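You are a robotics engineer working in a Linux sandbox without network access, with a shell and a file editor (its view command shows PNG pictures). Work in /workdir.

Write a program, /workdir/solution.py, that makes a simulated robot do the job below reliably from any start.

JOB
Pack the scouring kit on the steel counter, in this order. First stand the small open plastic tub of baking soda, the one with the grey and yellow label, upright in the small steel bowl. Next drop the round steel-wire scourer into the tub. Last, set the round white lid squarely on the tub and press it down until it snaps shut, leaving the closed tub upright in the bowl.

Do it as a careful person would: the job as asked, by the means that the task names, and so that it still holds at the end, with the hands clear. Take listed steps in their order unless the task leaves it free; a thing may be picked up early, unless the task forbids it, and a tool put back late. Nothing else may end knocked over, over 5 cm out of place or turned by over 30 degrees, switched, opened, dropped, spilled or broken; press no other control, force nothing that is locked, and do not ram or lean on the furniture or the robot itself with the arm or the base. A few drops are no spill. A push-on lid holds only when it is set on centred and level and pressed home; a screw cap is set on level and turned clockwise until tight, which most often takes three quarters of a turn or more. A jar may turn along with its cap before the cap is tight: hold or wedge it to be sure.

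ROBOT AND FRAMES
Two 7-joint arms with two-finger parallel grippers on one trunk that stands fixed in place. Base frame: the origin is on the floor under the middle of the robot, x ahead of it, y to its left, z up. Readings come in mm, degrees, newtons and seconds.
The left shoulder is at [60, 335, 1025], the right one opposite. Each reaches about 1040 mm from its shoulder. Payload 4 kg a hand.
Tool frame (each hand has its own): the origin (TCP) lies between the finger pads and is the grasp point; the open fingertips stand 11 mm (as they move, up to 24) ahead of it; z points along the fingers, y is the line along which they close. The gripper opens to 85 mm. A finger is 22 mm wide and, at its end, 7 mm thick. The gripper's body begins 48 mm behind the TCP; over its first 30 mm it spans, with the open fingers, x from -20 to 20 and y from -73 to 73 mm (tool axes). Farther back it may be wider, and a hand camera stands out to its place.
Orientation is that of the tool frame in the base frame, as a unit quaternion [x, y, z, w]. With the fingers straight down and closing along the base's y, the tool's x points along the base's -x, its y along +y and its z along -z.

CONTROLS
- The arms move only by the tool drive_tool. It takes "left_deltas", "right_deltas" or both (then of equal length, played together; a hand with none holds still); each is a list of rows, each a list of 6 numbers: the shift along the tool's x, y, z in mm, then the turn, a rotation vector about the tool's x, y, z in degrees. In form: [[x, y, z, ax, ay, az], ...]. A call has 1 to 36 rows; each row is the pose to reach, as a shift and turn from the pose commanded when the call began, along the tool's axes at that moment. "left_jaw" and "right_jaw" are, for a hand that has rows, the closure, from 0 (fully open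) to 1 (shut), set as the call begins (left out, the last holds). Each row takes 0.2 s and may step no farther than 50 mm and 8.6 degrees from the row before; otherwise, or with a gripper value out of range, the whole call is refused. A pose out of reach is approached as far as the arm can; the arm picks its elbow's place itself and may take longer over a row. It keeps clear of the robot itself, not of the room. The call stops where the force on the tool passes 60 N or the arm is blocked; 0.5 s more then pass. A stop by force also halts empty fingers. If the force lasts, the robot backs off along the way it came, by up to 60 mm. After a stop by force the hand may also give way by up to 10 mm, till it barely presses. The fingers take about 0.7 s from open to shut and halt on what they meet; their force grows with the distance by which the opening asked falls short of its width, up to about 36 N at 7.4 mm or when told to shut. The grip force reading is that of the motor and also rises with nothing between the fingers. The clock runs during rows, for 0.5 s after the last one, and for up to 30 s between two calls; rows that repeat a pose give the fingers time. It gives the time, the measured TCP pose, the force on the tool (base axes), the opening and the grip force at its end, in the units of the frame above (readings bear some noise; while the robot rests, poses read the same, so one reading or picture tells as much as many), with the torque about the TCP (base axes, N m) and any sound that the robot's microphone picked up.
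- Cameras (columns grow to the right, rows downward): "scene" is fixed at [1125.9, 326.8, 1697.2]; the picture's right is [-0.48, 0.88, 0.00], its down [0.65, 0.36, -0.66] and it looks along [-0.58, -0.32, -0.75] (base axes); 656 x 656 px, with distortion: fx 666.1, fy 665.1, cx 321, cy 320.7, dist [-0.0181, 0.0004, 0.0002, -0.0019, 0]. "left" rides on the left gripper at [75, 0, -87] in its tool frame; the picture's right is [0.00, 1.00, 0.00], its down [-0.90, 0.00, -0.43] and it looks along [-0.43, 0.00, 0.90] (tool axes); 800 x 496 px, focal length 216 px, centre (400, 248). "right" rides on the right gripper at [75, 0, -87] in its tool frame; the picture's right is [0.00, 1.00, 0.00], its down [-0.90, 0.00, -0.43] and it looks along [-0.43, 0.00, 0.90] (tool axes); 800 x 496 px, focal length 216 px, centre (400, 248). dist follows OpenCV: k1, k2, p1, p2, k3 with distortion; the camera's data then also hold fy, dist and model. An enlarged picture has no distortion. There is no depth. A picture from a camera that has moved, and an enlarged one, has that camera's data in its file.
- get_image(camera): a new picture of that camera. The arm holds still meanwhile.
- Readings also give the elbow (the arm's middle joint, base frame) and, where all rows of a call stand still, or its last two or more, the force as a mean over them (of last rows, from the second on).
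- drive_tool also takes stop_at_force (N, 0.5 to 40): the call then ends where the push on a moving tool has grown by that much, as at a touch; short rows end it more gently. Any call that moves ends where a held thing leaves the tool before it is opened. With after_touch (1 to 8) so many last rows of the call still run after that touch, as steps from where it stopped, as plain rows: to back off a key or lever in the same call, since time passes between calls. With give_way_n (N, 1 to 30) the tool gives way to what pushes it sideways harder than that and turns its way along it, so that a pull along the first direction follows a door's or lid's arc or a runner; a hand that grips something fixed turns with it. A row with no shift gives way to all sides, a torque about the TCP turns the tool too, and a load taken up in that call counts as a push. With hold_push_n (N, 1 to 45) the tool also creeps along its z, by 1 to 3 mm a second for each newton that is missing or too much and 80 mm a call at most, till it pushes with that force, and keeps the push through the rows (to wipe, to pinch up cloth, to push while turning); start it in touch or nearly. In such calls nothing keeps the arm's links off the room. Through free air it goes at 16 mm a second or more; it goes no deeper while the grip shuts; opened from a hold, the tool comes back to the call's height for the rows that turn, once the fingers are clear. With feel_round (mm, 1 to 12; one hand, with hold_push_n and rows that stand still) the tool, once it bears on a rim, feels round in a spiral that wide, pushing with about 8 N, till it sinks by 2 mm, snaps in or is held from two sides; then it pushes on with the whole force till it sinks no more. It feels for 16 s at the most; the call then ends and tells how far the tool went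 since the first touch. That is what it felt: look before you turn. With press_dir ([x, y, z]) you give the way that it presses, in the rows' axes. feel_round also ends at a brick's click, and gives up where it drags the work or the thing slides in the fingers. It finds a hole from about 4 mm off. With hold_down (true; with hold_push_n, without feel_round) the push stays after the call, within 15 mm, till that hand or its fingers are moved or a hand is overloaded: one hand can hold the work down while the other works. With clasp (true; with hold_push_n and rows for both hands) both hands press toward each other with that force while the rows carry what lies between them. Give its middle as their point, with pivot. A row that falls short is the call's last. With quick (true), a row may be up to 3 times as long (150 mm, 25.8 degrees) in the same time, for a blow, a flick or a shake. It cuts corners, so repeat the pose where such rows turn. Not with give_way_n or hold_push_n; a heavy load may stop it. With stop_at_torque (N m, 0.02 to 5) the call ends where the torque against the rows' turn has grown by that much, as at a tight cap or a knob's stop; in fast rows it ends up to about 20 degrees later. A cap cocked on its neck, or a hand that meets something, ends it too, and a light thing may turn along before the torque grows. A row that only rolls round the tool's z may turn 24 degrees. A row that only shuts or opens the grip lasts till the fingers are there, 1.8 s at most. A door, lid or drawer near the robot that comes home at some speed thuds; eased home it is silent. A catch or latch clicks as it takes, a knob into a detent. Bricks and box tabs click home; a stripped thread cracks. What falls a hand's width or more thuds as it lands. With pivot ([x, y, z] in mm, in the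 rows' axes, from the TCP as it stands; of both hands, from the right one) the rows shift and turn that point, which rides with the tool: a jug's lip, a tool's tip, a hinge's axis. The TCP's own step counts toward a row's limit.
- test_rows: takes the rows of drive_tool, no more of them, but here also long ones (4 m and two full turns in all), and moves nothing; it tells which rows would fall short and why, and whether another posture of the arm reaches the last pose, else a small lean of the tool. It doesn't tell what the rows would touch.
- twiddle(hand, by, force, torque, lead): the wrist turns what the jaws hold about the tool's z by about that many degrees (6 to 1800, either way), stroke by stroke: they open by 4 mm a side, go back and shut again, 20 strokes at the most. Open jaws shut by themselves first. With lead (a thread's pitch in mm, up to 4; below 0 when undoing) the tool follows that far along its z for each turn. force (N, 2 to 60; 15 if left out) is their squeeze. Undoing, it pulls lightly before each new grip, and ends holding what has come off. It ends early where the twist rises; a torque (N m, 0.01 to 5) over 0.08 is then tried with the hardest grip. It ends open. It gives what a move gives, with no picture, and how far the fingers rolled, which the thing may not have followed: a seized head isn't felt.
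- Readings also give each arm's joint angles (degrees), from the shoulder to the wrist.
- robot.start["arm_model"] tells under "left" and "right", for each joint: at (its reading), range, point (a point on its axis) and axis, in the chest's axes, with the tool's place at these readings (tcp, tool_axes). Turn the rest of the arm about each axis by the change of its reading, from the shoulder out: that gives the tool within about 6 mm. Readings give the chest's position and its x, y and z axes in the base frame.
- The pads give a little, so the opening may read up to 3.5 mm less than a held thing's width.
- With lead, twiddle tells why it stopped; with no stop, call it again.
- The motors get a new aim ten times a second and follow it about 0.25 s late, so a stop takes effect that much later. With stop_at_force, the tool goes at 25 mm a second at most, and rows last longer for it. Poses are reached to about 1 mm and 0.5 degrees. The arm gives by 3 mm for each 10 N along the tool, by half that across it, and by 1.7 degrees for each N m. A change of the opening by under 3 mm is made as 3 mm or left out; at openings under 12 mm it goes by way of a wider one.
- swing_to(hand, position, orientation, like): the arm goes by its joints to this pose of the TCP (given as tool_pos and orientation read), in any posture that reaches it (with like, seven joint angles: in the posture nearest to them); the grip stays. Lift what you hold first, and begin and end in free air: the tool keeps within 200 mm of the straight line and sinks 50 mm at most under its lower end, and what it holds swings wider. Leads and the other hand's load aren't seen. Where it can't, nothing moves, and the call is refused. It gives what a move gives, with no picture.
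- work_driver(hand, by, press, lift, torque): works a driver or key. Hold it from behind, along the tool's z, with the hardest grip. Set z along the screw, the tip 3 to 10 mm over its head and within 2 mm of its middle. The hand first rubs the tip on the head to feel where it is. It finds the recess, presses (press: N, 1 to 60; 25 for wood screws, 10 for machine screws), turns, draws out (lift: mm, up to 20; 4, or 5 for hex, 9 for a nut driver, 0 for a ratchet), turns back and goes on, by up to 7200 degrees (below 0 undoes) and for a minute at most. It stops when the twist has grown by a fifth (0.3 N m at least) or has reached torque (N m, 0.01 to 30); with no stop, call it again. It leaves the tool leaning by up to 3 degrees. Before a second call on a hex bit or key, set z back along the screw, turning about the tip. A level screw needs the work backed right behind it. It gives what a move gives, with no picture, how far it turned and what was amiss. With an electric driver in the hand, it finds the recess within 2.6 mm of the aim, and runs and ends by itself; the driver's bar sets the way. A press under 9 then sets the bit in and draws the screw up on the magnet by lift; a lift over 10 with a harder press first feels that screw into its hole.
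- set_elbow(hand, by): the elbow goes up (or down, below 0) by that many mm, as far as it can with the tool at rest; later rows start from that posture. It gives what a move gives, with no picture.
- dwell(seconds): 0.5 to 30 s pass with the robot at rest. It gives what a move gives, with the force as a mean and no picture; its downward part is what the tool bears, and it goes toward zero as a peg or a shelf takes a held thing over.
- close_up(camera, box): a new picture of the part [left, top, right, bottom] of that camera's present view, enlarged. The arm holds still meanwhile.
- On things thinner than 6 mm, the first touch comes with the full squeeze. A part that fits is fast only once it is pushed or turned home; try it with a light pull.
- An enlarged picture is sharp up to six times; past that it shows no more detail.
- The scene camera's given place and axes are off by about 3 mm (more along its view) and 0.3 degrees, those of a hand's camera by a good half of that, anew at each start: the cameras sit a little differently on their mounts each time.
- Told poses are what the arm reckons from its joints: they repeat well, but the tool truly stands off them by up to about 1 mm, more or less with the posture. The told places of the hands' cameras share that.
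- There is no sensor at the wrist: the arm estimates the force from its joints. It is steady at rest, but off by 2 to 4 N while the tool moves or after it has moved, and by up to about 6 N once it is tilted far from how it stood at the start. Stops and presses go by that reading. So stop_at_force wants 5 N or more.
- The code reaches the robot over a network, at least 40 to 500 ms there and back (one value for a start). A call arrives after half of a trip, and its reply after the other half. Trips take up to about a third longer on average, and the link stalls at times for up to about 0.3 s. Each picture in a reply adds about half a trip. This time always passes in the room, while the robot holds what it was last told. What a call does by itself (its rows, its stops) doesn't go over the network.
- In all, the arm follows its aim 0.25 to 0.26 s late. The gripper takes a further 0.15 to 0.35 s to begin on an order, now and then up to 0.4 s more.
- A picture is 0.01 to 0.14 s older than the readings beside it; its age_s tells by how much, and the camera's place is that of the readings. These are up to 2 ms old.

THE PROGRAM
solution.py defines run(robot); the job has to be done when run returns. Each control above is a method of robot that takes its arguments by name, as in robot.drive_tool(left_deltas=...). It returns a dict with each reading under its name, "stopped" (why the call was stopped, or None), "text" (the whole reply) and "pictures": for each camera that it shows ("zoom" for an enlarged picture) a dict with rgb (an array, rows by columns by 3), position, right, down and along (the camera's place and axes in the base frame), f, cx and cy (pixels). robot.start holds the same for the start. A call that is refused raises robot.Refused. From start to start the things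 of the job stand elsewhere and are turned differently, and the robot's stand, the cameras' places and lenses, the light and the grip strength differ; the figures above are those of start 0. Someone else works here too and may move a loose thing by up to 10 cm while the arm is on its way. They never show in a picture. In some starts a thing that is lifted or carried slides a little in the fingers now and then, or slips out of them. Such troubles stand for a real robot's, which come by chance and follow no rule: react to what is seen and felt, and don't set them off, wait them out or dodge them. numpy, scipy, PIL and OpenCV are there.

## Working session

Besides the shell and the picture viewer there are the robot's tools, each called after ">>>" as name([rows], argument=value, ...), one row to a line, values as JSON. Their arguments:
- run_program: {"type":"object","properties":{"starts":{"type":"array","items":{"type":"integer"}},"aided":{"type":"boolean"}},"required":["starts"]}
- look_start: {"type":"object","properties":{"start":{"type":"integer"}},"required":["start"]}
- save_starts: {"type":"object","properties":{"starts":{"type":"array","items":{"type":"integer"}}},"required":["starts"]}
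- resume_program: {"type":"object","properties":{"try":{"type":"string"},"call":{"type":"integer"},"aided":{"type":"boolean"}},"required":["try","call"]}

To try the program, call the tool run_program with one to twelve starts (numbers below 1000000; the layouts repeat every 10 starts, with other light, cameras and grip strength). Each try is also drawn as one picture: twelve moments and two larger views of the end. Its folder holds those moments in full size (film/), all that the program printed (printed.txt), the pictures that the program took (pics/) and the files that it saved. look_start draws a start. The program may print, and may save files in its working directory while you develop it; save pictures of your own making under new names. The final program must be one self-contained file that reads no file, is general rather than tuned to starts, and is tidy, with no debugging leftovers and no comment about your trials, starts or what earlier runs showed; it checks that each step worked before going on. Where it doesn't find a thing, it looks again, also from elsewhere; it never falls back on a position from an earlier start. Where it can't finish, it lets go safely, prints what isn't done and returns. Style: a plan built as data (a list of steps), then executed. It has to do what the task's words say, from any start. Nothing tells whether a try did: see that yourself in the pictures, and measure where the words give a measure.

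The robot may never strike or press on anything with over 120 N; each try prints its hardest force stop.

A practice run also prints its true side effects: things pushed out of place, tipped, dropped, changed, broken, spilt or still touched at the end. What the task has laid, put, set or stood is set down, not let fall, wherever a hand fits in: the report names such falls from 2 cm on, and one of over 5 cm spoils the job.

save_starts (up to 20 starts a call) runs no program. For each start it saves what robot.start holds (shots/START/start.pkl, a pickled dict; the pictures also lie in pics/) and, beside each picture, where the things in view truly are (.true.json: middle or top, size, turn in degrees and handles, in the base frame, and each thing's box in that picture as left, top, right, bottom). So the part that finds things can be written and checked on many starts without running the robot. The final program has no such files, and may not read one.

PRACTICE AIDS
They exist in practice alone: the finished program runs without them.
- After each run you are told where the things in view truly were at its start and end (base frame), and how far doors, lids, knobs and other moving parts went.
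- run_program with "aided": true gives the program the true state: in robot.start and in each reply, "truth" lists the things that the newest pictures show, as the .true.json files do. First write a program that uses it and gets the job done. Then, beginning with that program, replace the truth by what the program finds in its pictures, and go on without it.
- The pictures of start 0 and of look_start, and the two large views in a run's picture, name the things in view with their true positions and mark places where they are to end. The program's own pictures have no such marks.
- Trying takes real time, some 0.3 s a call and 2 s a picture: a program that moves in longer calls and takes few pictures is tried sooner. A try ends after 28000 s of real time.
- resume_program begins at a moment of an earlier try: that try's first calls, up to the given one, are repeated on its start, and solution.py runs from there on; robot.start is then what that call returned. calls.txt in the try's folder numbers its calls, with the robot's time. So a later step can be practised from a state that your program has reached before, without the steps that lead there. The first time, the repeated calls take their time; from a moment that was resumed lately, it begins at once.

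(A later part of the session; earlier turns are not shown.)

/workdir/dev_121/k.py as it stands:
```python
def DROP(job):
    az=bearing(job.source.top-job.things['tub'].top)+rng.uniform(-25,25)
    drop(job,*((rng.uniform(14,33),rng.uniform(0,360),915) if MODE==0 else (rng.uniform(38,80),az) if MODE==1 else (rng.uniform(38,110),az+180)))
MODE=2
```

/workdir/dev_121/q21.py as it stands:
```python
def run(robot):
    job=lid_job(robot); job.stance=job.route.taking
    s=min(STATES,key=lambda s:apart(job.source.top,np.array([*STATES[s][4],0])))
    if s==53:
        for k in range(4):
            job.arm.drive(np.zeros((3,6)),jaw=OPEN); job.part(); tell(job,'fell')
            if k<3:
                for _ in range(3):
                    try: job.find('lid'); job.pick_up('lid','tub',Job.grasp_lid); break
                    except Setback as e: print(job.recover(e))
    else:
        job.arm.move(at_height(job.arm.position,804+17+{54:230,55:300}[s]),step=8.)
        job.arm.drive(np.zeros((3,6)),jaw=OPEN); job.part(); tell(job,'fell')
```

```bash
cd /workdir/dev; cat e_job.py
```

```text
# --------------------------------------------------------------------------- the job

# Place, azimuth and tilt of the left hand; the right one mirrors them.
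LOOKOUTS = (((400, 280, 1160), 0, 38), ((560, 430, 1150), -10, 35), ((520, 170, 1220), 10, 35))
REST = ((330, 440, 1200), 0, 25)
BOWL_PLAY = 9.0     # between the bowl's wall and the foot of a tub that hangs just over its seat
PRESSES = ((36, 9), (45, 16), (45, 28), (45, 36))     # force (N), and the rows that it has to build up in
NAMES = ("tub", "bowl", "lid", "scourer")
OVERTURNED = {"tub": "fallen tub", "lid": "upturned lid"}     # how a thing may lie that has slipped out of the hand


class Job:
    """What is known of the counter, and the moves that the steps are made of."""

    def __init__(self, robot):
        self.link = Link(robot)
        self.arms = [Arm(self.link, hand) for hand in HANDS]
        self.cameras = {arm.hand: Camera(self.link, arm.hand, arm) for arm in self.arms}
        self.cameras["scene"] = Camera(self.link, "scene")
        self.untouched = None  # the scene before the job
        self.ground = None     # height of the counter
        self.edge = None       # how far ahead it begins
        self.things = {}       # by name, the things whose places are known, but for the load
        self.route = None      # of the hand at work
        self.stance = None     # the route's stance that it is in
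        self.load = None       # the thing in that hand, in the tool frame
        self.source = None     # where it was taken from
        self.parting = None    # where the hand parted with it
        self.bowl_home = None  # the bowl as it stood before anything fell
        self.misses = 0        # setbacks that call for another route

    @property
    def arm(self):
        return self.stance.arm

    @property
    def camera(self):
        return self.cameras[self.arm.hand]

    @property
    def planner(self):
        return Planner(self.arms, self.things, self.ground, 11.25 * (self.misses % 2))

    def aloft(self, point, extra=0.0):
        return at_height(point, self.ground + CRUISE + extra)

    def off_bowl(self, point, distance):
        """The level shift that takes a point to at least some distance from the bowl's middle."""
        outward = FLAT * (point - self.things["bowl"].top)
        return np.clip(distance - np.linalg.norm(outward), 0, 60) * unit(outward)

    # ---- seeing

    def inspect(self, guess, camera=None, sag=0.0, **slack):
        """A thing's pose from an enlarged picture; None if it isn't about where guessed, or up to `sag` lower."""
        def merit(found):
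            """The powder's edge can pass for a rim farther down, so the higher fit is preferred."""
            return found.support - angle(found.axis, guess.axis) / 50 + found.top[2] / 150

        view = (camera or self.camera).close_up(guess)
        fits = [fit(guess.kind)(view, replace(guess, top=guess.top - drop * UP), **slack)
                for drop in np.arange(0, max(sag - 5, 1), 14)]
        return max((found for found in fits if found.support >= SHAPES[guess.kind].enough
                    and -25 < guess.top[2] - found.top[2] < max(sag, 25)), key=merit, default=None)

    def mistaken(self, found, eye):
        """White rims can pass for each other along the sight line, and the bowl for what lies overturned."""
        if found.kind in OVERTURNED.values() and apart(found.middle, self.things["bowl"].top) < 88:
            return True
        rims = [self.things[name].top for name in ("tub", "lid") if name in self.things]
        return found.kind not in ("bowl", "scourer") and any(angle(found.top - eye, rim - eye) < 1.5 for rim in rims)

    def search(self, kind, views, before=None):
        """Look for a kind of thing all over the counter; None if it doesn't show."""
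        for guess in candidates(views, kind, self.ground, before):
            near, far = sorted((self.cameras[hand] for hand in HANDS), key=lambda c: apart(c.whole.eye, guess.top))
            for camera in (near, self.cameras["scene"], far):
                found = self.inspect(guess, camera)
                if found and not self.mistaken(found, camera.whole.eye):
                    return found
        return None

    def search_round_bowl(self):
        """Look for the lid on its edge against the bowl; None if it doesn't show."""
        bowl = self.things["bowl"]
        surroundings = bowl.middle + 130 * spokes(UP, 16)
        found = leaning_lid([camera.enlarge(surroundings) for camera in self.cameras.values()], bowl)
        return found if found.support >= SHAPES[found.kind].enough else None

    def pictures(self):
        return [camera.picture() for camera in self.cameras.values()]

    def overview(self, lookout):
        self.park(lookout)
        return self.pictures()

    def survey(self):
        """Find the counter and all the things on it, from one lookout after another."""
        for lookout in LOOKOUTS:
            views = self.overview(lookout)
            for hand in HANDS:
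                self.cameras[hand].calibrate()
            if not self.things:
                self.untouched, self.ground = views[-1], counter_height(views)
            for name in NAMES:
                found = self.things.get(name) or self.search(name, views)
                if found:
                    self.things[name] = found
                feet = [thing.foot[2] for thing in self.things.values() if thing.kind != "scourer"]
                self.ground = float(np.median(feet or self.ground))
            if len(self.things) == len(NAMES):
                self.edge = counter_edge(views, self.ground, min(thing.top[0] for thing in self.things.values()))
                return
        raise Setback("not found: " + ", ".join(name for name in NAMES if name not in self.things))

    def find(self, name):
        """A thing's pose. If it isn't known, it is looked for from one lookout after another."""
        for lookout in LOOKOUTS:
            if name not in self.things:
                views = self.overview(lookout)
                found = self.search(name, views)
                if not found and name == "lid":
                    found = self.search_round_bowl()
                if not found and name in OVERTURNED:
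                    found = self.search(OVERTURNED[name], views, self.untouched) or self.search(OVERTURNED[name], views)
                if found:
                    self.things[name] = found
        if name not in self.things:
            raise Failure(f"the {name} is nowhere to be seen")
        return self.things[name]

    def look_for(self, guess, looks, **slack):
        """A thing's pose as seen from close by, from one place after another; None if it doesn't show."""
        places = [self.aloft(self.stance.point(guess.top, *look)) for look in looks]
        for place in filter(self.stance.reaches, places):
            self.arm.go(place, self.stance.axes)
            seen = self.inspect(guess, **slack)
            if seen:
                return seen
        return None

    def look_at(self, name, looks):
        """Measure a thing anew that should be about where it was."""
        seen = self.look_for(self.things[name], looks, lean=0.05 if name == "bowl" else 5.0)
        if not seen:
            raise Lost(f"the {name} is not where it was", name)
        self.things[name] = seen
        return seen

    def see_bowl(self):
        """Make sure that the bowl, with all in it, is still under the hand that hides most of it."""
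        bowl = self.things["bowl"]
        for camera in sorted(self.cameras.values(), key=lambda camera: camera is not self.camera):
            seen = fit_rings(camera.close_up(bowl), bowl, reach=8.0)
            if seen.support > 0.28 and apart(seen.top, bowl.top) < (8 if camera is self.camera else 14):
                return
        raise Lost("the bowl is not where it was", "bowl", "tub")

    def carried(self):
        """The load's pose in the room."""
        axes = self.arm.axes
        return replace(self.load, top=self.arm.position + axes @ self.load.top, axis=axes @ self.load.axis)

    def hold(self, thing):
        axes = self.arm.axes
        self.load = replace(thing, top=(thing.top - self.arm.position) @ axes, axis=thing.axis @ axes)

    def sag(self):
        """How far the load has slid down in the fingers."""
        return self.arm.position[2] - self.carried().top[2] - GRIPS[self.load.kind].up

    def part(self):
        self.load, self.parting = None, self.arm.position

    def see_load(self):
        """Make sure that the load is still in the hand, and see how it sits there."""
        guess = self.carried()
        seen = self.inspect(guess, sag=GRIPS[guess.kind].sag - self.sag(), lean=8.0)
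        held = seen and apart(seen.top, guess.top) < 25 if guess.kind == "scourer" else self.arm.grips_firmly
        if not held:
            self.part()
            self.bowl_home = self.bowl_home or self.things.get("bowl")
            raise Lost(f"the {guess.kind} slipped out of the fingers")
        self.hold(seen or guess)

    # ---- moving

    def rise(self, extra=0.0):
        aim = self.aloft(self.arm.position, extra)
        if self.arm.position[2] < aim[2] - 2:
            self.arm.move(aim, step=14.0)

    def park(self, pose):
        """Take both empty hands to a pose and its mirror image, the one at work first."""
        place, azimuth, tilt = pose
        if self.stance:
            self.rise(50)
        for arm in sorted(self.arms, key=lambda arm: arm.position[2]):
            position = np.array(place, float) * [1, arm.outward, 1]
            if np.linalg.norm(arm.position - position) > 10:
                arm.swing(position, attitude(azimuth * arm.outward, tilt))
        self.stance = None

    def choose(self, routes):
        """Settle on the best route that the arm can follow, from where it is or else from rest."""
        def open_to(route):
            return route.taking.arm.can_follow(route.poses)

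        routes = sorted(routes, key=lambda route: route.cost)
        if not routes:
            raise Setback("no hand reaches there")
        best = routes[0]
        if not (self.stance and self.arm is best.taking.arm and open_to(best)):
            self.park(REST)
            best = next(filter(open_to, routes[:25]), best)
        self.route, self.stance = best, best.giving

    def line_up(self, routes):
        """Swing to the start of the best route that the arm can follow from there, where its wrist is untwisted."""
        for route in sorted(routes, key=lambda route: route.cost)[:10]:
            start = route.poses[0][0] + 40 * UP
            if route.taking.reaches(start):
                self.park(REST)
                self.route, self.stance = route, route.taking
                self.arm.swing(start, self.stance.axes)
                if self.arm.can_follow(route.poses):
                    return
        raise Setback("no hand reaches there")

    def bring(self, top, axis=UP, **manner):
        """Take the load's top to a place, with its axis as given."""
        axes = turn_onto(self.stance.axes @ self.load.axis, axis) @ self.stance.axes
        self.arm.go(top - axes @ self.load.top, axes, **manner)

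    def feel_down(self, depth):
        """Go down slowly till the hand or its load bears on something. Tells whether it does."""
        return self.arm.move(self.arm.position - depth * UP, step=1.2, touch=TOUCH)

    def back_out(self, distance=STAND_OFF):
        """Take the open fingers clear of the thing between them."""
        self.arm.move(self.stance.point(self.arm.position, -distance), step=4.0, touch=GUARD)
        self.rise()

    # ---- picking up

    def close_in(self, name, place, step=6.0):
        """Take the open hand to a place by a thing, and see that the thing is still there."""
        thing, origin = self.things[name], self.arm.position
        stopped = self.arm.move(place, self.stance.axes, step, GUARD)
        seen = not stopped and self.inspect(thing, lean=5.0)
        if not seen or apart(seen.top, thing.top) > 10:
            self.arm.move(origin, step=step)
            raise Lost(f"the {name} is not where it was", name)
        self.things[name] = seen

    def beside(self, name, ahead, up):
        return self.stance.point(self.things[name].top, ahead, up=up)

    def come_down(self, name, ahead):
        """Bring the open fingertips down to just over the height of a thing."""
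        place = self.beside(name, ahead, self.stance.pad_reach(UP) + 8)
        self.arm.go(self.aloft(place), self.stance.axes)
        self.close_in(name, place)

    def close_jaws(self, grip):
        """Tells whether the jaws closed on a thing as they should; if not, they open again."""
        self.arm.set_jaws(grip.closing)
        gripped = self.arm.width >= grip.width
        if not gripped:
            self.arm.set_jaws(OPEN)
        return gripped

    def grasp_tub(self, grip):
        self.come_down("tub", grip.ahead - STAND_OFF)
        self.close_in("tub", self.beside("tub", grip.ahead - STAND_OFF, grip.up))
        self.close_in("tub", self.beside("tub", grip.ahead, grip.up), step=2.0)
        self.arm.move(self.beside("tub", grip.ahead, grip.up), step=1.0)
        return self.close_jaws(grip)

    def grasp_fallen_tub(self, grip):
        for back in (70, 40):
            self.stance = self.stance.across(self.things["tub"])
            self.close_in("tub", self.stance.astride(self.things["tub"], back))
        self.arm.move(self.stance.astride(self.things["tub"]), step=2.0, touch=GUARD)
        return self.close_jaws(grip)

    def grasp_scourer(self, grip):
        self.come_down("scourer", grip.ahead)
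        self.close_in("scourer", self.beside("scourer", grip.ahead, grip.up))
        return self.close_jaws(grip)

    def grasp_lid(self, grip):
        """Skim the open fingertips over the counter till they push the lid a little, and pinch it."""
        self.come_down("lid", grip.ahead - STAND_OFF)
        self.close_in("lid", self.beside("lid", grip.ahead - STAND_OFF, grip.up), step=3.0)
        for push in (5, 13):
            self.arm.go(self.beside("lid", grip.ahead + push, grip.up), self.stance.axes, step=2.0)
            if self.close_jaws(grip):
                return True
        return False

    def grasp_upturned_lid(self, grip):
        """Pinch the skirt, with one fingertip just clear of the lid's floor."""
        self.come_down("lid", grip.ahead)
        skirt = self.stance.point(self.things["lid"].top, across=-np.sign(self.route.giving.roll) * LID_SKIRT.radius)
        self.arm.go(skirt + 6 * UP - self.stance.axes @ SHUT_TIP, self.stance.axes, step=6.0, touch=GUARD)
        self.arm.set_jaws(22)
        self.feel_down(16)
        self.arm.move(self.arm.position + 1.5 * UP)
        return self.close_jaws(grip)

    def slide(self, shift):
        """Slide the gripped thing along the counter."""
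        origin = self.arm.position
        if shift.any():
            self.arm.move(origin + shift + UP, step=3.0, touch=2 * GUARD)
        self.source = replace(self.source, top=self.source.top + FLAT * (self.arm.position - origin))

    def take(self, name, grasp):
        """Grip a thing and slide it to where it can be lifted: in reach, clear of the bowl and the counter's edge."""
        self.stance = self.route.taking
        kind = self.look_at(name, LOOKS).kind
        grip = GRIPS[kind]
        gripped = grasp(self, grip)
        thing = self.things.pop(name)
        if not gripped:
            self.back_out()
            raise Setback(f"the {name} was not gripped")
        if kind in ("tub", "lid") and abs(thing.foot[2] - self.ground) < 5:
            self.ground = float(thing.foot[2])
        if kind == name:
            thing = replace(thing, top=self.stance.point(self.arm.position, -grip.ahead, up=-grip.up))
        self.source = thing
        if apart(thing.middle, self.things["bowl"].top) > SHAPES["bowl"].radius:
            self.slide(self.arm.inward(thing.middle, grip.reach) + self.off_bowl(thing.middle, 122))
            self.slide(self.planner.inland(self.stance, self.source, self.edge))

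    def pick_up(self, name, goal, grasp):
        """Measure the goal while the hand is still empty, then take the thing and lift it."""
        self.choose(self.planner.carrying(name, goal))
        self.arm.set_jaws(OPEN)
        self.look_at(goal, LOOKS)
        self.take(name, grasp)
        self.hold(self.source)
        self.arm.go(self.aloft(self.arm.position), step=14.0)
        self.see_load()
        self.rise(self.sag())
        self.stance = self.route.giving

    def set_upright(self, name, righting):
        """Take an overturned thing, turn it, stand it on its edge, and ease it down as the hand backs away."""
        self.line_up(righting.routes(self.planner))
        self.arm.set_jaws(OPEN)
        self.take(name, righting.grasp)
        if not self.arm.move(self.aloft(self.arm.position), step=14.0):
            self.stance = self.route.giving
            spot = self.stance.point(self.source.middle, righting.drag)
            self.arm.move(self.aloft(spot + self.off_bowl(spot, 150)), self.stance.axes)
        if self.arm.grips_firmly:
            self.arm.move(at_height(self.arm.position, self.ground + righting.height), step=2.0, touch=TOUCH)
        self.arm.set_jaws(righting.opening)
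        self.back_out(EASE_OFF)

    # ---- delivering

    def lower(self, top, axis=UP):
        """Carry the load level to above a place, and lower it to a little over it."""
        self.bring(at_height(top, self.carried().top[2]), axis)
        self.see_load()
        self.bring(top + 14 * axis, axis, step=6.0, touch=GUARD)
        self.see_load()

    def put_back(self):
        """Set the load down where it was taken from."""
        if self.load:
            self.rise(self.sag())
            self.stance = self.route.taking
            place = self.source.top - self.stance.axes @ self.load.top
            self.arm.move(at_height(place, self.arm.position[2]), self.stance.axes)
            self.arm.move(place - 2 * UP, step=3.0, touch=GUARD)
            self.let_go()

    def let_go(self):
        """Open the jaws and back out; from a tub, below its neck."""
        sag = self.sag() if self.load.kind == "tub" else 0.0
        self.arm.set_jaws(OPEN)
        self.part()
        if sag > 3:
            self.arm.move(self.arm.position - sag * UP, step=2.0, touch=2 * GUARD)
        self.back_out()

    def seat(self):
        """The tub as it would stand in the middle of the bowl."""
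        return Thing("tub", self.things["bowl"].top + GRIPS["tub"].goal_rise * UP)

    def stand_tub(self):
        self.lower(self.seat().top)
        self.see_bowl()
        self.bring(self.seat().top + 8 * UP, step=3.0, touch=GUARD)
        self.restore_bowl()
        if not self.feel_down(18):
            raise Setback("nothing bears the tub")
        self.let_go()

    def restore_bowl(self):
        """If a fall has knocked the bowl aside, slide it back with the tub that hangs in it."""
        bowl = self.things["bowl"]
        if self.bowl_home and apart(self.bowl_home.top, bowl.top) > 30:
            way = FLAT * (self.bowl_home.top - bowl.top)
            self.arm.move(self.arm.position + way + BOWL_PLAY * unit(way), step=3.0, touch=2 * GUARD)
            self.arm.move(self.arm.position - BOWL_PLAY * unit(way), step=3.0)
            self.things["bowl"] = replace(bowl, top=at_height(self.carried().top, bowl.top[2]))

    def drop_scourer(self):
        """Let the scourer go where the opening fingers just clear the rim."""
        grip = GRIPS["scourer"]
        offset = (self.stance.axes @ self.load.top) @ heading(self.stance.azimuth)
        release = self.beside("tub", -offset, grip.goal_rise + grip.up)
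        self.arm.go(self.aloft(release), self.stance.axes)
        self.arm.go(release, step=4.0, touch=GUARD)
        self.see_bowl()
        self.arm.set_jaws(OPEN)
        self.part()
        self.rise()

    def lay_lid(self):
        tub = self.things["tub"]
        place = tub.top + GRIPS["lid"].goal_rise * tub.axis
        self.lower(place, tub.axis)
        self.see_bowl()
        self.bring(place, tub.axis, step=2.0, touch=GUARD)
        self.let_go()

    # ---- working with a fingertip

    def finger_to(self, point, touch=GUARD):
        """Come down on a point with the tip of the shut fingers. Tells whether they were stopped."""
        tcp = point - self.stance.axes @ SHUT_TIP
        self.arm.set_jaws(0)
        self.arm.go(self.aloft(tcp), self.stance.axes)
        return self.arm.move(tcp, step=5.0, touch=touch)

    def drag(self, point, shift):
        """Draw what lies at a point along under a light fingertip."""
        self.finger_to(point + 3 * UP)
        self.feel_down(14)
        self.arm.move(self.arm.position - UP)
        self.arm.move(self.arm.position + shift, step=1.0)

    def draw_lid_clear(self, shift):
        """Drag a lid that lies flat in a cramped spot to where the hand can take it."""
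        top = self.things["lid"].top
        outward = 20 * unit(FLAT * (top - self.things["bowl"].top))
        self.choose(route for route in self.planner.touching(top + outward, self.planner.all_but("lid"))
                    if route.giving.reaches(top + outward + shift + FINGERTIP.up * UP))
        self.look_at("lid", SIDE_LOOKS)
        self.drag(self.things.pop("lid").top + outward, shift)

    def topple_lid(self):
        """Hook the top edge of a lid that leans on the bowl, and tip it over outwards."""
        lid = self.things.pop("lid")
        self.choose(self.planner.touching(lid.top + 40 * UP))
        bowl = self.look_at("bowl", SIDE_LOOKS)
        outward = unit(FLAT * (lid.top - bowl.top))
        self.finger_to(bowl.top + 58 * outward + 24 * UP)
        self.feel_down(10)
        self.arm.move(self.arm.position + 55 * outward + 9 * UP, step=2.0, touch=2 * GUARD)

    def square_lid(self, lid, tub):
        """Bring the lid to where its skirt drops over the rim: from far off by its low edge, else by its top."""
        self.look_at("bowl", SIDE_LOOKS)
        rim = self.seat().top + (tub.top - tub.middle) * FLAT
        offset = apart(lid.top, rim)
        way = -unit(FLAT * (lid.top - rim if offset > 4 else lid.axis - tub.axis))
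        if offset < 18:
            self.drag(lid.top, (offset + 4) * way)
        else:
            self.finger_to(self.stance.point(rim - (offset + 70) * way, -5, up=-17))
            self.arm.move(self.arm.position + (offset + 3) * way, step=1.5, touch=GUARD)

    def press_lid(self, lid, force, rows):
        """Press just short of the middle: the more the fingers lean, the farther they slide as the wrist gives."""
        self.finger_to(self.stance.point(lid.top, (20 - self.stance.tilt) / 5, up=1.5))
        self.arm.drive(np.zeros((rows, 6)), hold_push_n=force, press_dir=(-UP @ self.arm.axes).tolist())

    def straighten_tub(self, lid):
        """Press the high side of the shut tub down to the height of its middle; each move pushes a little harder."""
        side = lid.top - 40 * unit(FLAT * lid.axis)
        self.finger_to(side + 8 * UP)
        for _ in range(6):
            if self.arm.move(at_height(self.arm.position, (side - self.stance.axes @ SHUT_TIP)[2]), step=1.0):
                break

    # ---- checking and finishing

    def laid_lid(self):
        """The lid as it would lie on the tub."""
        tub = self.things["tub"]
        return Thing("lid", tub.top + 6 * tub.axis, tub.axis)

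    def upright_in_bowl(self, thing, lean):
        return apart(thing.top, self.look_at("bowl", SIDE_LOOKS).top) < 16 and thing.lean < lean

    def tub_stands(self):
        tub = self.look_for(self.seat(), SIDE_LOOKS, reach=20.0, lean=8.0)
        if tub:
            self.things["tub"] = tub
        return bool(tub) and self.upright_in_bowl(tub, 4.0)

    def covers_powder(self):
        tub = self.look_at("tub", SIDE_LOOKS)
        return bare_powder(self.camera.close_up(tub), tub) < 0.82

    def tuck_scourer(self):
        """If the scourer is in the tub, make sure that it lies below the rim."""
        if not self.covers_powder():
            return False
        if self.finger_to(self.things["tub"].top - 11 * UP, touch=15.0):
            raise Setback("the scourer sticks out")
        self.rise()
        return self.covers_powder()

    def shut_lid(self):
        """If the lid lies on the tub, square it up and press it till it snaps."""
        tub, presses, draws = self.things["tub"], list(PRESSES), 0
        self.choose(self.planner.touching(self.laid_lid().top))
        while not self.link.heard("snap"):
            lid = self.look_for(self.laid_lid(), SIDE_LOOKS, reach=42.0, lean=8.0)
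            if not lid:
                return False
            if not presses:
                raise Failure("the lid does not snap shut")
            if angle(lid.axis, tub.axis) > 1.7 and draws < 4:
                self.square_lid(lid, tub)
                draws += 1
            else:
                self.press_lid(lid, *presses.pop(0))
                draws = 0
            self.rise()
        return self.shut_tub_stands()

    def shut_tub_stands(self):
        """Make sure that the shut tub is upright in the bowl, and straighten it if it leans."""
        for tries_left in (3, 2, 1, 0):
            lid = self.look_for(self.laid_lid(), SIDE_LOOKS, reach=42.0, lean=8.0)
            if not lid or lid.lean < 3.0 or not tries_left:
                break
            self.straighten_tub(lid)
            self.rise()
        if not (lid and self.upright_in_bowl(lid, 8.0)):
            raise Failure("the shut tub is not upright in the bowl")
        return True

    def has_landed(self, goal, check):
        """Whether the load left the hand at its goal and is as it should be there."""
        landed = self.parting is not None and apart(self.parting, self.things[goal].top) < 130
        if landed:
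            self.stance = self.route.giving
            self.arm.set_jaws(OPEN)
            landed = check(self)
        self.parting = None
        return landed

    def recover(self, setback):
        """Get clear after a setback, and forget what no longer holds."""
        if self.stance:
            self.rise()
        try:
            if self.load:
                self.see_load()
        except Lost as slip:
            setback = slip
        for name in setback.names:
            self.things.pop(name, None)
        self.misses += not isinstance(setback, Lost)
        return setback

    def finish(self):
        self.put_back()
        self.park(REST)


# --------------------------------------------------------------------------- the plan

@dataclass(frozen=True)
class Step:
    words: str
    thing: str
    goal: str
    grasp: callable      # closes the jaws on the thing, and tells whether they hold it
    deliver: callable    # takes it to its goal
    check: callable      # looks, finishes off, and tells whether the step is done


@dataclass(frozen=True)
class Righting:
    """How a thing is set right that has slipped out of the hand and overturned."""
    routes: callable
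    grasp: callable
    height: float        # of the TCP over the counter when the thing is let go, at the least
    opening: float       # of the jaws then
    drag: float          # how far the thing follows the hand as that backs away


PLAN = [
    Step("stand the tub in the bowl", "tub", "bowl", Job.grasp_tub, Job.stand_tub, Job.tub_stands),
    Step("drop the scourer into the tub", "scourer", "tub", Job.grasp_scourer, Job.drop_scourer, Job.tuck_scourer),
    Step("snap the lid onto the tub", "lid", "tub", Job.grasp_lid, Job.lay_lid, Job.shut_lid),
]
RIGHTINGS = {
    "fallen tub": Righting(Planner.raising_tub, Job.grasp_fallen_tub, height=33, opening=OPEN, drag=0),
    "upturned lid": Righting(Planner.turning_lid, Job.grasp_upturned_lid, height=79, opening=22, drag=45),
}
TRIES = 20


def carry_out(job, step):
    for _ in range(TRIES):
        try:
            job.put_back()
            job.find("bowl")
            job.find(step.goal)
            if job.has_landed(step.goal, step.check):
                return
            kind = job.find(step.thing).kind
            if kind == "leaning lid":
                print("Tipping the lid off the bowl.")
                job.topple_lid()
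            elif step.thing == "lid" and (shift := job.planner.clearing()).any():
                print("Drawing the lid into the open.")
                job.draw_lid_clear(shift)
            elif kind in RIGHTINGS:
                print(f"Setting the {kind} right.")
                job.set_upright(step.thing, RIGHTINGS[kind])
            else:
                job.pick_up(step.thing, step.goal, step.grasp)
                step.deliver(job)
        except Setback as setback:
            print(f"Trying again to {step.words}: {job.recover(setback)}.")
    raise Failure("too many tries")


def run(robot):
    job, undone = Job(robot), list(PLAN)
    try:
        job.survey()
        while undone:
            carry_out(job, undone[0])
            print(f"Done: {undone.pop(0).words}.")
    except Failure as failure:
        print(f"Not done ({failure}): " + "; ".join(step.words for step in undone))
    try:
        job.finish()
    except Setback as setback:
        print(f"The hands are not clear: {setback}.")
```

```bash
cd /workdir/dev; cat b_vision.py
```

```text
# --------------------------------------------------------------------------- pictures

SPOKES = 120     # directions in which a ring is looked for


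class View:
    """A picture with its camera; reads brightness and colour at points of the room."""

    def __init__(self, picture):
        self.eye = np.array(picture["position"], float)
        self.axes = np.array([picture["right"], picture["down"], picture["along"]], float)
        self.focal = np.array([picture["f"], picture.get("fy", picture["f"])], float)
        self.middle = np.array([picture["cx"], picture["cy"]], float)
        self.dist = picture.get("dist", np.zeros(5))
        logs = np.log(picture["rgb"].astype(np.float32) + 12)
        self.size = np.array(logs.shape[1::-1])
        self.bright = logs.mean(axis=2)
        self.tan = (logs[..., 0] + logs[..., 1]) / 2 - logs[..., 2] - abs(logs[..., 0] - logs[..., 1])

    def pixels(self, points):
        local = (points - self.eye) @ self.axes.T
        x, y = np.moveaxis(local[..., :2] / np.maximum(local[..., 2:], 1.0), -1, 0)
        k1, k2, p1, p2, _ = self.dist
        r2 = np.minimum(x * x + y * y, 4.0)
        radial = 1 + k1 * r2 + k2 * r2 * r2
        bent = np.stack([x * radial + 2 * p1 * x * y + p2 * (r2 + 2 * x * x),
                         y * radial + 2 * p2 * x * y + p1 * (r2 + 2 * y * y)], axis=-1)
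        return bent * self.focal + self.middle

    def grain(self, point):
        """The width that a pixel has at a point."""
        return max((point - self.eye) @ self.axes[2], 1.0) / self.focal[0]

    def meet(self, sights, point, normal):
        """Where sight lines meet a plane."""
        return self.eye + sights * ((point - self.eye) @ normal / (sights @ normal))[..., None]

    def read(self, image, points):
        """Values of an image at a grid of points; NaN outside the picture."""
        where = np.clip(self.pixels(points) - 0.5, -9, 9999).astype(np.float32)
        return cv2.remap(image, where, None, cv2.INTER_LINEAR, borderValue=np.nan)


def level_grid(xs, ys, z):
    return np.stack(np.broadcast_arrays(xs[:, None], ys[None, :], z), axis=-1)


def blurred(image, width):
    return cv2.GaussianBlur(image, (0, 0), width)


def filtered(image, kernel):
    return cv2.filter2D(image.astype(np.float32), -1, (kernel / np.abs(kernel).sum()).astype(np.float32))


def polar(radius, cell):
    """Distance and direction of each cell of a square kernel."""
    steps = np.arange(-int(radius / cell) - 3, int(radius / cell) + 4) * cell
    x, y = np.meshgrid(steps, steps, indexing="ij")
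    return np.hypot(x, y), np.arctan2(y, x)


def circle_map(image, radius, cell, bright_inside):
    """For each cell, how well the image's edges follow a circle round it (1 at best)."""
    image = blurred(image, 0.7)
    slope = np.nan_to_num(np.gradient(image, axis=0) + 1j * np.gradient(image, axis=1))
    slope /= np.hypot(abs(slope), 0.015)
    r, phi = polar(radius, cell)
    band = np.exp(-0.5 * ((r - radius) / (0.6 * cell)) ** 2)
    slope, phi = (-slope, phi) if bright_inside else (slope ** 2, 2 * phi)
    return 2 / np.pi * (filtered(slope.real, band * np.cos(phi)) + filtered(slope.imag, band * np.sin(phi)))


def likeness(view, kind, xs, ys, ground):
    """For each place of a grid, how much the view looks as if the thing stood there."""
    shape, cell = SHAPES[kind], xs[1] - xs[0]
    if kind in ("scourer", "fallen tub"):
        image = view.read(view.bright, level_grid(xs, ys, ground + 0.55 * shape.height))
        r, _ = polar(shape.radius + 20, cell)
        rough = np.minimum(np.nan_to_num(np.hypot(*np.gradient(image))), 0.2) / 0.2
        inner = filtered(rough, (r > 12) & (r < shape.radius - 3))
        if kind == "fallen tub":
            return inner
        outer = filtered(rough, (r > shape.radius + 8) & (r < shape.radius + 20))
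        return 0.6 * (inner - outer) + 0.5 * circle_map(-image, shape.radius, cell, True)
    ring = shape.outline
    grid = level_grid(xs, ys, ground + shape.height - ring.drop)
    image = view.read(view.bright, grid)
    score = circle_map(image * ring.sign, ring.radius, cell, ring.order == 1)
    if kind == "tub":
        r, _ = polar(shape.radius, cell)
        tan = np.nan_to_num(view.read(view.tan, grid)) > np.median(view.tan) + 0.15
        score *= 0.4 + np.minimum(3 * filtered(tan, r < shape.radius - 3), 0.6)
    return score


def novelty(now, before, kind, xs, ys, ground):
    """For each place of a grid, the share of a thing's outline in which a fixed camera's view has changed."""
    shape = SHAPES[kind]
    grid = level_grid(xs, ys, ground + shape.height / 2)
    changed = abs(np.nan_to_num(now.read(now.bright, grid) - before.read(before.bright, grid))) > 0.12
    return filtered(changed, polar(shape.radius, xs[1] - xs[0])[0] < shape.radius)


def candidates(views, kind, ground, before=None, cell=2.5, count=4):
    """The likeliest places of a thing, best first; rather where the last view differs from the one `before`."""
    xs, ys = np.arange(250, 1150, cell), np.arange(-750, 750, cell)
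    maps = [cv2.dilate(likeness(view, kind, xs, ys, ground), np.ones((3, 3))) for view in views]
    score = blurred(np.sum(np.maximum(maps, 0) ** 2, axis=0), 1.0)
    if before:
        score *= 0.05 + novelty(views[-1], before, kind, xs, ys, ground) ** 2
    found = []
    for _ in range(count):
        i, j = np.unravel_index(score.argmax(), score.shape)
        found.append(replace(resting(kind, np.array([xs[i], ys[j], ground])), support=score[i, j]))
        score[np.hypot(xs[:, None] - xs[i], ys[None, :] - ys[j]) < (40 if before else 25)] = 0
    return found


def counter_height(views):
    """Roughly, the height at which the round things line up best in all views."""
    def agreement(z):
        return sum(candidates(views, kind, z, cell=4.0, count=1)[0].support for kind in ("tub", "bowl", "lid"))
    return max(np.arange(690.0, 931.0, 12.0), key=agreement)


def counter_edge(views, ground, nearest):
    """How far ahead the counter begins: the crosswise line, short of the nearest thing, that all views show best."""
    xs, ys = np.arange(200.0, nearest, 4.0), np.arange(-450.0, 451.0, 10.0)
    steps = [np.gradient(view.read(view.bright, level_grid(xs, ys, ground)), axis=0) for view in views]
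    lines = np.sqrt(abs(np.nan_to_num(steps).mean(axis=2))).sum(axis=0)
    return float(xs[gaussian_filter1d(lines, 1).argmax()])


def through_mouth(view, thing, sights):
    """Which sight lines pass in through a thing's open top."""
    passes = view.meet(sights, thing.top, thing.axis)
    return np.linalg.norm(passes - thing.top, axis=-1) < SHAPES[thing.kind].radius - 4


def trace(view, thing, ring, reach):
    """Sight lines to the points of a ring that show within `reach` of where it is expected."""
    centre = thing.top - ring.drop * thing.axis
    step = max(0.6 * view.grain(centre), 0.1)
    half = int((1.5 * reach + 2 + 3 * ring.width) / step)
    offsets = np.arange(-half, half + 1) * step
    fine = spokes(thing.axis, 5 * SPOKES)
    points = centre + (ring.radius + offsets)[None, :, None] * fine[:, None, :]
    profiles = view.read(getattr(view, ring.shade), points).reshape(SPOKES, 5, -1).mean(axis=1)
    width = max(1.8, max(min(reach / 4, 1.2), ring.width) / step)
    response = np.nan_to_num(gaussian_filter1d(profiles, width, order=ring.order, mode="nearest"))
    response = np.maximum(-ring.sign * response * width ** ring.order, 0)
    floor = 0.004 + 2 * np.percentile(response, 60, axis=1, keepdims=True)
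    votes = response / (response + 2 * floor)

    shifts = np.linspace(-reach, reach, 2 * int(min(reach / (width * step), 14)) + 3)
    trials = np.array(list(product(shifts, shifts, shifts[abs(shifts) <= reach / 3])))
    phi = (np.arange(SPOKES) + 0.4) * 2 * np.pi / SPOKES
    paths = trials @ np.array([np.cos(phi), np.sin(phi), np.ones(SPOKES)]) / step + len(offsets) // 2
    paths = np.clip(np.round(paths).astype(int), 1, len(offsets) - 2)
    rows = np.arange(SPOKES)
    path = paths[votes[rows, paths].sum(axis=1).argmax()]

    near = abs(np.arange(len(offsets)) - path[:, None]) <= 1.2 * width + (shifts[1] - shifts[0]) / step / 2
    peak = np.clip((response * near).argmax(axis=1), 1, len(offsets) - 2)
    before, at, after = (response[rows, peak + k] for k in (-1, 0, 1))
    good = (at > floor[:, 0]) & (at > before) & (at >= after)
    radii = ring.radius + offsets[peak] + step * (after - before) / np.maximum(2 * (2 * at - before - after), 1e-9)
    sights = centre + radii[:, None] * fine[2::5] - view.eye
    return sights[good & through_mouth(view, thing, sights)] if ring in SHAPES[thing.kind].inner else sights[good]


def fit_rings(view, guess, reach=12.0, lean=0.05):
    """Refine a round thing's pose, whose place may be off by `reach` and its axis by `lean`."""
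    shape = SHAPES[guess.kind]
    start = np.append(guess.top, guess.axis[:2] / guess.axis[2])
    slack = np.array([10.0, np.radians(lean), np.radians(lean)])

    def posed(pose):
        return Thing(guess.kind, pose[:3].copy(), unit(np.append(pose[3:], 1.0)))

    def misses(pose, traces):
        thing, parts = posed(pose), []
        for ring, sights in traces:
            centre = thing.top - ring.drop * thing.axis
            parts.append(np.linalg.norm(view.meet(sights, centre, thing.axis) - centre, axis=1) - ring.radius)
        return np.concatenate(parts) / (shape.blur + 0.5 * view.grain(guess.top))

    def softened(pose, traces):
        miss = misses(pose, traces)
        return np.concatenate([miss / np.sqrt(1 + miss * miss / 2), (pose[2:] - start[2:]) / slack])

    def settled(pose):
        for span, rings in ((reach, shape.rings[:1]), (2.5, shape.rings[:1] + shape.inner),
                            (1.0, shape.rings + shape.inner)):
            traces = [(ring, trace(view, posed(pose), ring, span + ring.drop * slack[1])) for ring in rings]
            pose = least_squares(softened, pose, x_scale=[1, 1, 1, 0.02, 0.02], args=(traces,)).x
        hits = sum(np.sum(abs(misses(pose, [(ring, sights)])) < 1.5) * (0.3 if ring in shape.inner else 1.0)
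                   for ring, sights in traces)
        return replace(posed(pose), support=float(hits / (SPOKES * len(shape.rings))))

    fits = []
    for nearer in (0.0, 0.05, -0.05):
        fits.append(settled(start + np.append(nearer * (view.eye - guess.top), [0, 0])))
        if fits[-1].support > 0.9:
            break
    return max(fits, key=lambda fit: fit.support)


def bare_powder(view, tub):
    """The share of the powder's surface in sight that nothing covers."""
    radii = np.arange(3.0, POWDER.radius - 2)
    points = tub.top - POWDER.drop * tub.axis + radii[:, None, None] * spokes(tub.axis, SPOKES)
    tan = view.read(blurred(view.tan, 1.5), points) > np.median(view.tan) + 0.12
    weights = radii[:, None] * through_mouth(view, tub, points - view.eye)
    return float((tan * weights).sum() / max(weights.sum(), 1.0))


def fit_scourer(view, guess, **_):
    """Centre a guess on the patch of tangled fine lines; support is how much of the scourer that fills."""
    shape, cell = SHAPES["scourer"], 0.5
    span = np.arange(-75, 75.1, cell)
    grid = level_grid(guess.top[0] + span, guess.top[1] + span, guess.top[2] - 0.45 * shape.height)
    image = np.log(np.exp(view.read(view.bright, grid)) + 40)
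    detail = np.nan_to_num(blurred(image, 0.9) - blurred(image, 2.2))
    slope = np.gradient(detail, axis=0) + 1j * np.gradient(detail, axis=1)
    way = slope**2 / (abs(slope) + 1e-6)
    tangle = blurred(abs(slope), 4) - np.hypot(blurred(way.real, 4), blurred(way.imag, 4))
    wiry = np.clip((tangle - 0.005) / 0.004, 0, 1)
    r, _ = polar(shape.radius + 14, cell)
    score = (filtered(wiry, (r > 12) & (r < shape.radius))
             - 0.7 * filtered(wiry, (r > shape.radius + 4) & (r < shape.radius + 14)))
    i, j = np.unravel_index(blurred(score, 6).argmax(), score.shape)
    return Thing("scourer", np.append(grid[i, j, :2], guess.top[2]), support=float(score[i, j]))


def edge_reader(view, width):
    """A function that tells how clearly edges run along `ways` at `points`, 1 at best; signs tell the bright side."""
    down, right = np.gradient(blurred(view.bright, width) * width)

    def read(points, ways, signs=0):
        across = 1j * unit(view.pixels(points + ways) - view.pixels(points)) @ [1, 1j]
        slope = np.nan_to_num(view.read(right, points) + 1j * view.read(down, points)) / across
        slope /= np.hypot(abs(slope), 0.012)
        return np.where(signs, signs * slope.real, (slope * slope).real)
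    return read


def fallen_edges(view, tub):
    """Points on a fallen tub's edges in sight, the way across each edge, and to which side it gets brighter."""
    rings, sight, edges = SHAPES[tub.kind].rings, view.eye - tub.middle, []
    for ring, outward in zip(rings, (1, 0, 0, -1)):
        for spoke in spokes(tub.axis, 48):
            point = tub.top - ring.drop * tub.axis + ring.radius * spoke
            if unit(view.eye - point) @ spoke > 0.15 or outward * (view.eye - point) @ tub.axis > 0:
                edges.append((point, np.cross(spoke, tub.axis), ring.sign))
    towards = sight - sight @ tub.axis * tub.axis
    graze = min(rings[1].radius / np.linalg.norm(towards), 1.0)
    for side, share in product((1, -1), np.linspace(0, 1, 18)):
        spoke = graze * unit(towards) + side * np.sqrt(1 - graze**2) * np.cross(tub.axis, unit(towards))
        radius, drop = (np.interp(share, [0, 1], [getattr(r, key) for r in rings[1:3]]) for key in ("radius", "drop"))
        edges.append((tub.top - drop * tub.axis + radius * spoke, tub.axis, 0))
    return (np.array(column) for column in zip(*edges))


def fit_fallen(view, guess, **_):
    """Try places and headings round a guess for a tub on its side; support is how well its edges show."""
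    middle, azimuth, reach, turn = guess.middle, 0.0, 33.0, 180.0
    for cell in (3.0, 1.0, 0.4):
        read = edge_reader(view, max((0.5 * cell + 0.3) / view.grain(middle), 1.0))
        span = np.arange(-reach, reach + cell / 2, cell)
        shifts, fits = level_grid(span, span, 0.0).reshape(-1, 3), []
        for trial in azimuth + np.arange(-turn, turn + cell, 2 * cell):
            points, ways, signs = fallen_edges(view, fallen_tub(middle, trial))
            scores = read(points + shifts[:, None], ways, signs).mean(axis=1)
            fits.append((scores.max(), trial, middle + shifts[scores.argmax()]))
        support, azimuth, middle = max(fits, key=lambda fit: fit[0])
        reach, turn = 1.2 * cell, 2 * cell
    return replace(fallen_tub(middle, azimuth), support=float(support))


def leaning_lid(views, bowl):
    """The likeliest pose of a lid on its edge against the bowl; support is how well its outline shows."""
    shape, fits = SHAPES["leaning lid"], []
    readers = [edge_reader(view, 1.5 / view.grain(bowl.top)) for view in views]
    errors = np.array(list(product((-3.0, 0.0, 3.0), repeat=3)))[:, None]
    for outward, (distance, slope) in product(spokes(UP, 90), ((81, 0.34), (86, 0.46))):
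        lid = Thing("leaning lid", bowl.top + distance * outward - 22 * UP, unit(outward + slope * UP))
        rim, supports = spokes(lid.axis, 36), []
        for view, read in zip(views, readers):
            sight = view.eye - lid.top
            points = lid.top + shape.radius * rim - np.outer((rim @ sight) * (lid.axis @ sight) > 0, lid.top - lid.foot)
            hidden = (points[:, 2] < bowl.top[2]) & through_mouth(view, bowl, points - view.eye)
            supports.append((read(points + errors, np.cross(rim, lid.axis)) * ~hidden).mean(axis=1).max())
        fits.append(replace(lid, support=float(np.mean(supports))))
    return max(fits, key=lambda fit: fit.support)


def fit_lid(view, guess, reach=14.0, lean=0.05):
    """Find the label within `reach` in the plane of the guess, and refine the pose from there."""
    across, along = spokes(guess.axis, 4)[:2]
    span = np.arange(-90, 90.1, 2.0)
    shifts = span[:, None, None] * across + span[None, :, None] * along
    score = circle_map(view.read(view.bright, guess.top + shifts), LID_LABEL.radius, 2.0, True)
    near = np.linalg.norm(shifts, axis=-1) <= reach
    return fit_rings(view, replace(guess, top=guess.top + shifts[near][score[near].argmax()]), lean=lean)


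def fit_upturned(view, guess, **_):
    """The faint rim tells its distance only roughly, so the lid is taken to lie at the height guessed."""
    lid = fit_rings(view, guess)
    return replace(lid, top=view.meet(lid.top - view.eye, guess.top, UP)) if abs(lid.top - guess.top)[2] < 25 else lid


def fit(kind):
    special = {"scourer": fit_scourer, "lid": fit_lid, "fallen tub": fit_fallen, "upturned lid": fit_upturned}
    return special.get(kind, fit_rings)


def pad_edges():
    """Points (tool frame) on the edges of the open finger pads, and on which side each is brighter."""
    runs = (((-11.0, 42.5, -20.0), (-11.0, 42.5, 5.0), -1),     # lower edge
            ((-6.0, 42.5, 11.0), (7.0, 42.5, 11.0), -1),        # tip
            ((11.0, 44.0, -20.0), (11.0, 44.0, 5.0), +1))       # where the rubber meets the metal
    points = np.concatenate([np.linspace(start, end, 12) for start, end, _ in runs])
    signs = np.repeat([sign for *_, sign in runs], 12)
    return np.concatenate([points, points * [1, -1, 1]]), np.concatenate([signs, -signs])


def find_mount(view, position, axes):
    """From the open pads, where a hand camera truly sits (tool frame), and how well the pads showed."""
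    points, signs = pad_edges()
    shift = np.zeros(3)
    for reach, steps, width in ((9.0, 19, 4.0), (1.5, 13, 2.0), (0.4, 9, 1.5)):
        slope = np.gradient(blurred(view.bright, width), axis=1) * width
        trials = shift + np.array(list(product(np.linspace(-reach, reach, steps), repeat=3)))
        rise = signs * np.nan_to_num(view.read(slope, position + (points - trials[:, None]) @ axes.T))
        scores = (rise / (abs(rise) + 0.08)).mean(axis=1)
        shift = trials[scores.argmax()]
    return (view.eye - position) @ axes + shift, scores.max()
```

```bash
cd /workdir/dev; cat q22.py; echo -----; cat k.py; echo ----; cat z_light.py; echo; cat q21.py; ls ../runs | tail -20
```

```text
# ---------------- dev only: righting trials
np.set_printoptions(precision=0, suppress=True, linewidth=170)
TRUTH={}; LOG=[]
_call=Link.call
def _dcall(self,control,**a):
    r=_call(self,control,**a)
    for t in r.get('truth') or []:
        if t['name'] in ('lid','tub/cap'): TRUTH['lid']=t
    if control=='drive_tool':
        if 'left the' in str(r.get('stopped')): LOG.append('slip')
        elif r.get('stopped'): LOG.append('stop')
        if 'out of reach' in r['text']: LOG.append('short')
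    return r
Link.call=_dcall
def lid_state(job):
    job.things.pop('lid',None); views=job.overview(LOOKOUTS[0])
    for guess in candidates(views,'upturned lid',job.ground,count=4):
        if any(apart(guess.top,o.top)<75 for o in job.things.values()): continue
        view=job.cameras['left' if guess.top[1]>0 else 'right'].close_up(guess)
        for kind in ('lid','upturned lid'):
            f=fit(kind)(view,replace(guess,kind=kind))
            if f.support>=.6 and abs(f.top[2]-guess.top[2])<20: job.things['lid']=f; return f
    try: return job.find('lid') if job.find('lid').kind!='leaning lid' else None
    except Failure: return None
def flip(job,spot):
    job.things['spot']=Thing('tub',at_height(spot,job.ground+10)); 
    routes=list(job.planner.carrying('lid','spot')); job.things.pop('spot')
    job.line_up([replace(r,poses=r.poses[1:]) for r in routes]); job.arm.set_jaws(OPEN); job.take('lid',Job.grasp_lid)
    job.arm.go(job.aloft(job.arm.position),step=14.); job.stance=job.route.giving
    job.arm.go(job.aloft(spot),job.stance.axes)
    j7=job.link.readings[job.arm.hand+'_joint angles'][6]
    job.stance=replace(job.stance,tilt=70,roll=-150*np.sign(j7 or 1))
    job.arm.move(job.aloft(spot),job.stance.axes); job.arm.move(at_height(spot,job.ground+85),step=8.,touch=GUARD)
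    job.arm.set_jaws(OPEN); job.back_out(60)
def routes_for(self,v):
    lid, others = self.things["lid"], self.all_but("lid"); grip = GRIPS[lid.kind]
    for arm, side in product(self.arms, (1, -1)):
        for route in self.visits(arm, v.get('take',62), grip, lid.top, others):
            pinch = route.taking.point(lid.top, grip.ahead, -side * LID_SKIRT.radius, grip.up)
            giving = replace(route.taking, tilt=v['tilt'], roll=v['roll'] * side)
            yield Route(route.cost + awkwardness(route.taking, [pinch], others)+rng.uniform(0,.5), route.taking, giving, route.poses + self.easing(giving, lid))
def trial(job,name):
    v=VARIANTS[name]; start=job.things['lid'].top
    job.line_up(routes_for(job.planner,v)); job.arm.set_jaws(OPEN); job.take('lid',Job.grasp_upturned_lid); LOG.clear()
    side=np.sign(job.route.giving.roll)
    if not job.arm.move(job.aloft(job.arm.position),step=14.):
        job.stance=job.route.giving; spot=job.stance.point(job.source.middle,v.get('drag',45))
        job.arm.move(job.aloft(spot+job.off_bowl(spot,150)),job.stance.axes)
    job.arm.move(at_height(job.arm.position,job.ground+v['height']),step=2.0,touch=TOUCH)
    p=job.arm.position; st=job.stance; joints=np.array(job.link.readings[job.arm.hand+'_joint angles']); elbow=job.link.readings[job.arm.hand+'_elbow'][2]
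    job.arm.set_jaws(v['open'])
    for ahead,across,h,tilt,roll in v.get('ease',()):
        job.stance=replace(st,tilt=tilt,roll=roll*side)
        job.arm.move(at_height(st.point(p,ahead,across*side),job.ground+h),job.stance.axes,step=3.,touch=GUARD)
    job.back_out(v['back']); log=list(LOG)
    lid=lid_state(job)
    off=lid and np.array([(lid.top-p)@heading(st.azimuth),side*(lid.top-p)@heading(st.azimuth-90)])
    print('TRIAL',name,'LOST' if not lid else 'UP' if lid.kind=='lid' else 'DOWN',off,'h',round(p[2]-job.ground),*log,'j7',round(joints[6]),'elbow',round(elbow))
    return lid
def run(robot):
    global rng
    job=Job(robot); job.survey(); seed=int(abs(job.untouched.eye).sum()*10); rng=np.random.default_rng(seed)
    others=job.planner.all_but('lid')
    spots=[np.array([x,y,0.]) for x in np.arange(job.edge+230,min(job.edge+360,880),20) for y in range(-330,431,20)]
    spot=max(spots,key=lambda s:min(min(apart(s-d*heading(0),o.top)-SHAPES[o.kind].radius for o in others for d in (0,100)),200)-abs(abs(s[1])-250)/20)
    names=list(VARIANTS); k=seed%len(names); n=0; lid=job.things['lid']
    for _ in range(3*COUNT):
        if not lid or n==COUNT: break
        try:
            if lid.kind=='lid': flip(job,spot); lid=lid_state(job)
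            else: lid=trial(job,names[(k+n)%len(names)]); n+=1
        except Setback as s:
            print('setback',s,str(job.link.readings.get('stopped'))[-90:],job.stance and job.arm.position); job.misses+=1
            if job.stance: job.arm.set_jaws(OPEN); job.rise()
            lid=lid_state(job)
    job.park(REST)
-----
COUNT=8
VARIANTS={'A':dict(tilt=76,roll=128,height=79,open=22,back=70),
 'B':dict(tilt=65,roll=156,height=61,open=22,back=70),
 'C':dict(tilt=76,roll=128,height=79,open=22,ease=[(-35,35,45,45,128)],back=50),
 'D':dict(tilt=69,roll=145,height=68,open=30,ease=[(-35,20,42,42,145)],back=50)}
----


# ---------------- dev only
np.set_printoptions(precision=0, suppress=True, linewidth=170)
_call = Link.call; _n=[0]
def _dcall(self, control, **a):
    r = _call(self, control, **a); _n[0]+=1
    if control == 'drive_tool':
        h = 'left' if 'left_deltas' in a else 'right'
        if 'left the' in str(r.get('stopped')) or 'out of reach' in r['text']:
            print(f'   [{_n[0]}]', r[h + '_tool_pos'], 'SHORT' if 'out of reach' in r['text'] else 'LEFT TOOL', np.array(r[h+'_joint angles']))
    return r
Link.call = _dcall
def _j(s): return np.array(s.link.readings[s.arm.hand+'_joint angles'])
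_sl=Job.slide
def _dsl(s,shift):
    a=s.source.middle; _sl(s,shift)
    if shift.any(): print(f'   [{_n[0]}] slide',s.source.kind,a[:2],'+',shift[:2],'->',s.source.middle[:2],'edge',s.edge,'az',s.stance.azimuth,'F',s.link.readings[s.arm.hand+'_contact_force'],'stop' if s.link.readings.get('stopped') else '')
Job.slide=_dsl
_lu=Job.line_up
def _dlu(s,routes):
    _lu(s,routes); r=s.route; print(f'   [{_n[0]}] lined up',s.arm.hand,np.array([r.taking.azimuth,r.taking.tilt,r.taking.roll]),np.array([r.giving.azimuth,r.giving.tilt,r.giving.roll]),round(r.cost,1),_j(s))
Job.line_up=_dlu
_cf=Arm.can_follow
def _dcf(self,p):
    r=_cf(self,p)
    if not r: print('   unreachable',self.hand,self.link.readings['text'][:130].replace('\n',' '))
    return r
Arm.can_follow=_dcf
_bo=Job.back_out
def _dbo(s,d=STAND_OFF):
    if d==EASE_OFF: print(f'   [{_n[0]}] easing off at',s.arm.position,_j(s),'elbow z',s.link.readings[s.arm.hand+'_elbow'][2])
    _bo(s,d)
Job.back_out=_dbo
_se=Job.see_load
_seen=set()
def _dse(s):
    _se(s)
    if id(s.source) not in _seen and s.load.kind!='scourer':
        _seen.add(id(s.source)); c=s.carried(); print('   load',c.kind,'lean',round(c.lean,1),'sag',round(s.sag(),1),'w',s.arm.width)
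Job.see_load=_dse
_fi=Job.find
def _dfi(s,name):
    new=name not in s.things; t=_fi(s,name)
    if new: print(f'   [{_n[0]}] found',t.kind,t.middle,round(t.support,2))
    return t
Job.find=_dfi

def run(robot):
    import json,glob; from PIL import Image
    job=Job(robot); job.ground=804.
    for arm in job.arms: arm.set_jaws(OPEN)
    views=job.overview(LOOKOUTS[0])
    for h in HANDS: job.cameras[h].calibrate()
    fs=sum((glob.glob(f'/workdir/runs/{p}_start*/pics/007_scene.json') for p in ('098','099','116','120','121','12[4-9]','13[0-9]')),[])
    ref=min(fs,key=lambda f:np.linalg.norm(np.array(json.load(open(f))['position'])-views[-1].eye)); print(ref)
    d=json.load(open(ref)); d['rgb']=np.array(Image.open(ref[:-4]+'png').convert('RGB')); job.untouched=View(d)
    job.edge=[615,420,470,420,570,570,670,520,370,570][int(ref.split('/pics')[0][-1])]
    job.find('bowl')
    tub=job.inspect(job.seat(),job.cameras['left']) or job.inspect(job.seat(),job.cameras['scene'])
    if tub: job.things['tub']=tub; step=PLAN[2]
    else: job.find('lid'); job.find('scourer'); step=PLAN[0]
    try: carry_out(job,step); print('DONE')
    except Failure as f: print('FAILED',f)
    job.finish()
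121_start170
121_start171
122_start168
123_start168
124_start168
125_start109
126_start161
126_start162
126_start163
126_start164
126_start165
126_start167
127_start160
127_start161
127_start162
127_start163
127_start164
127_start165
127_start167
127_start170
```

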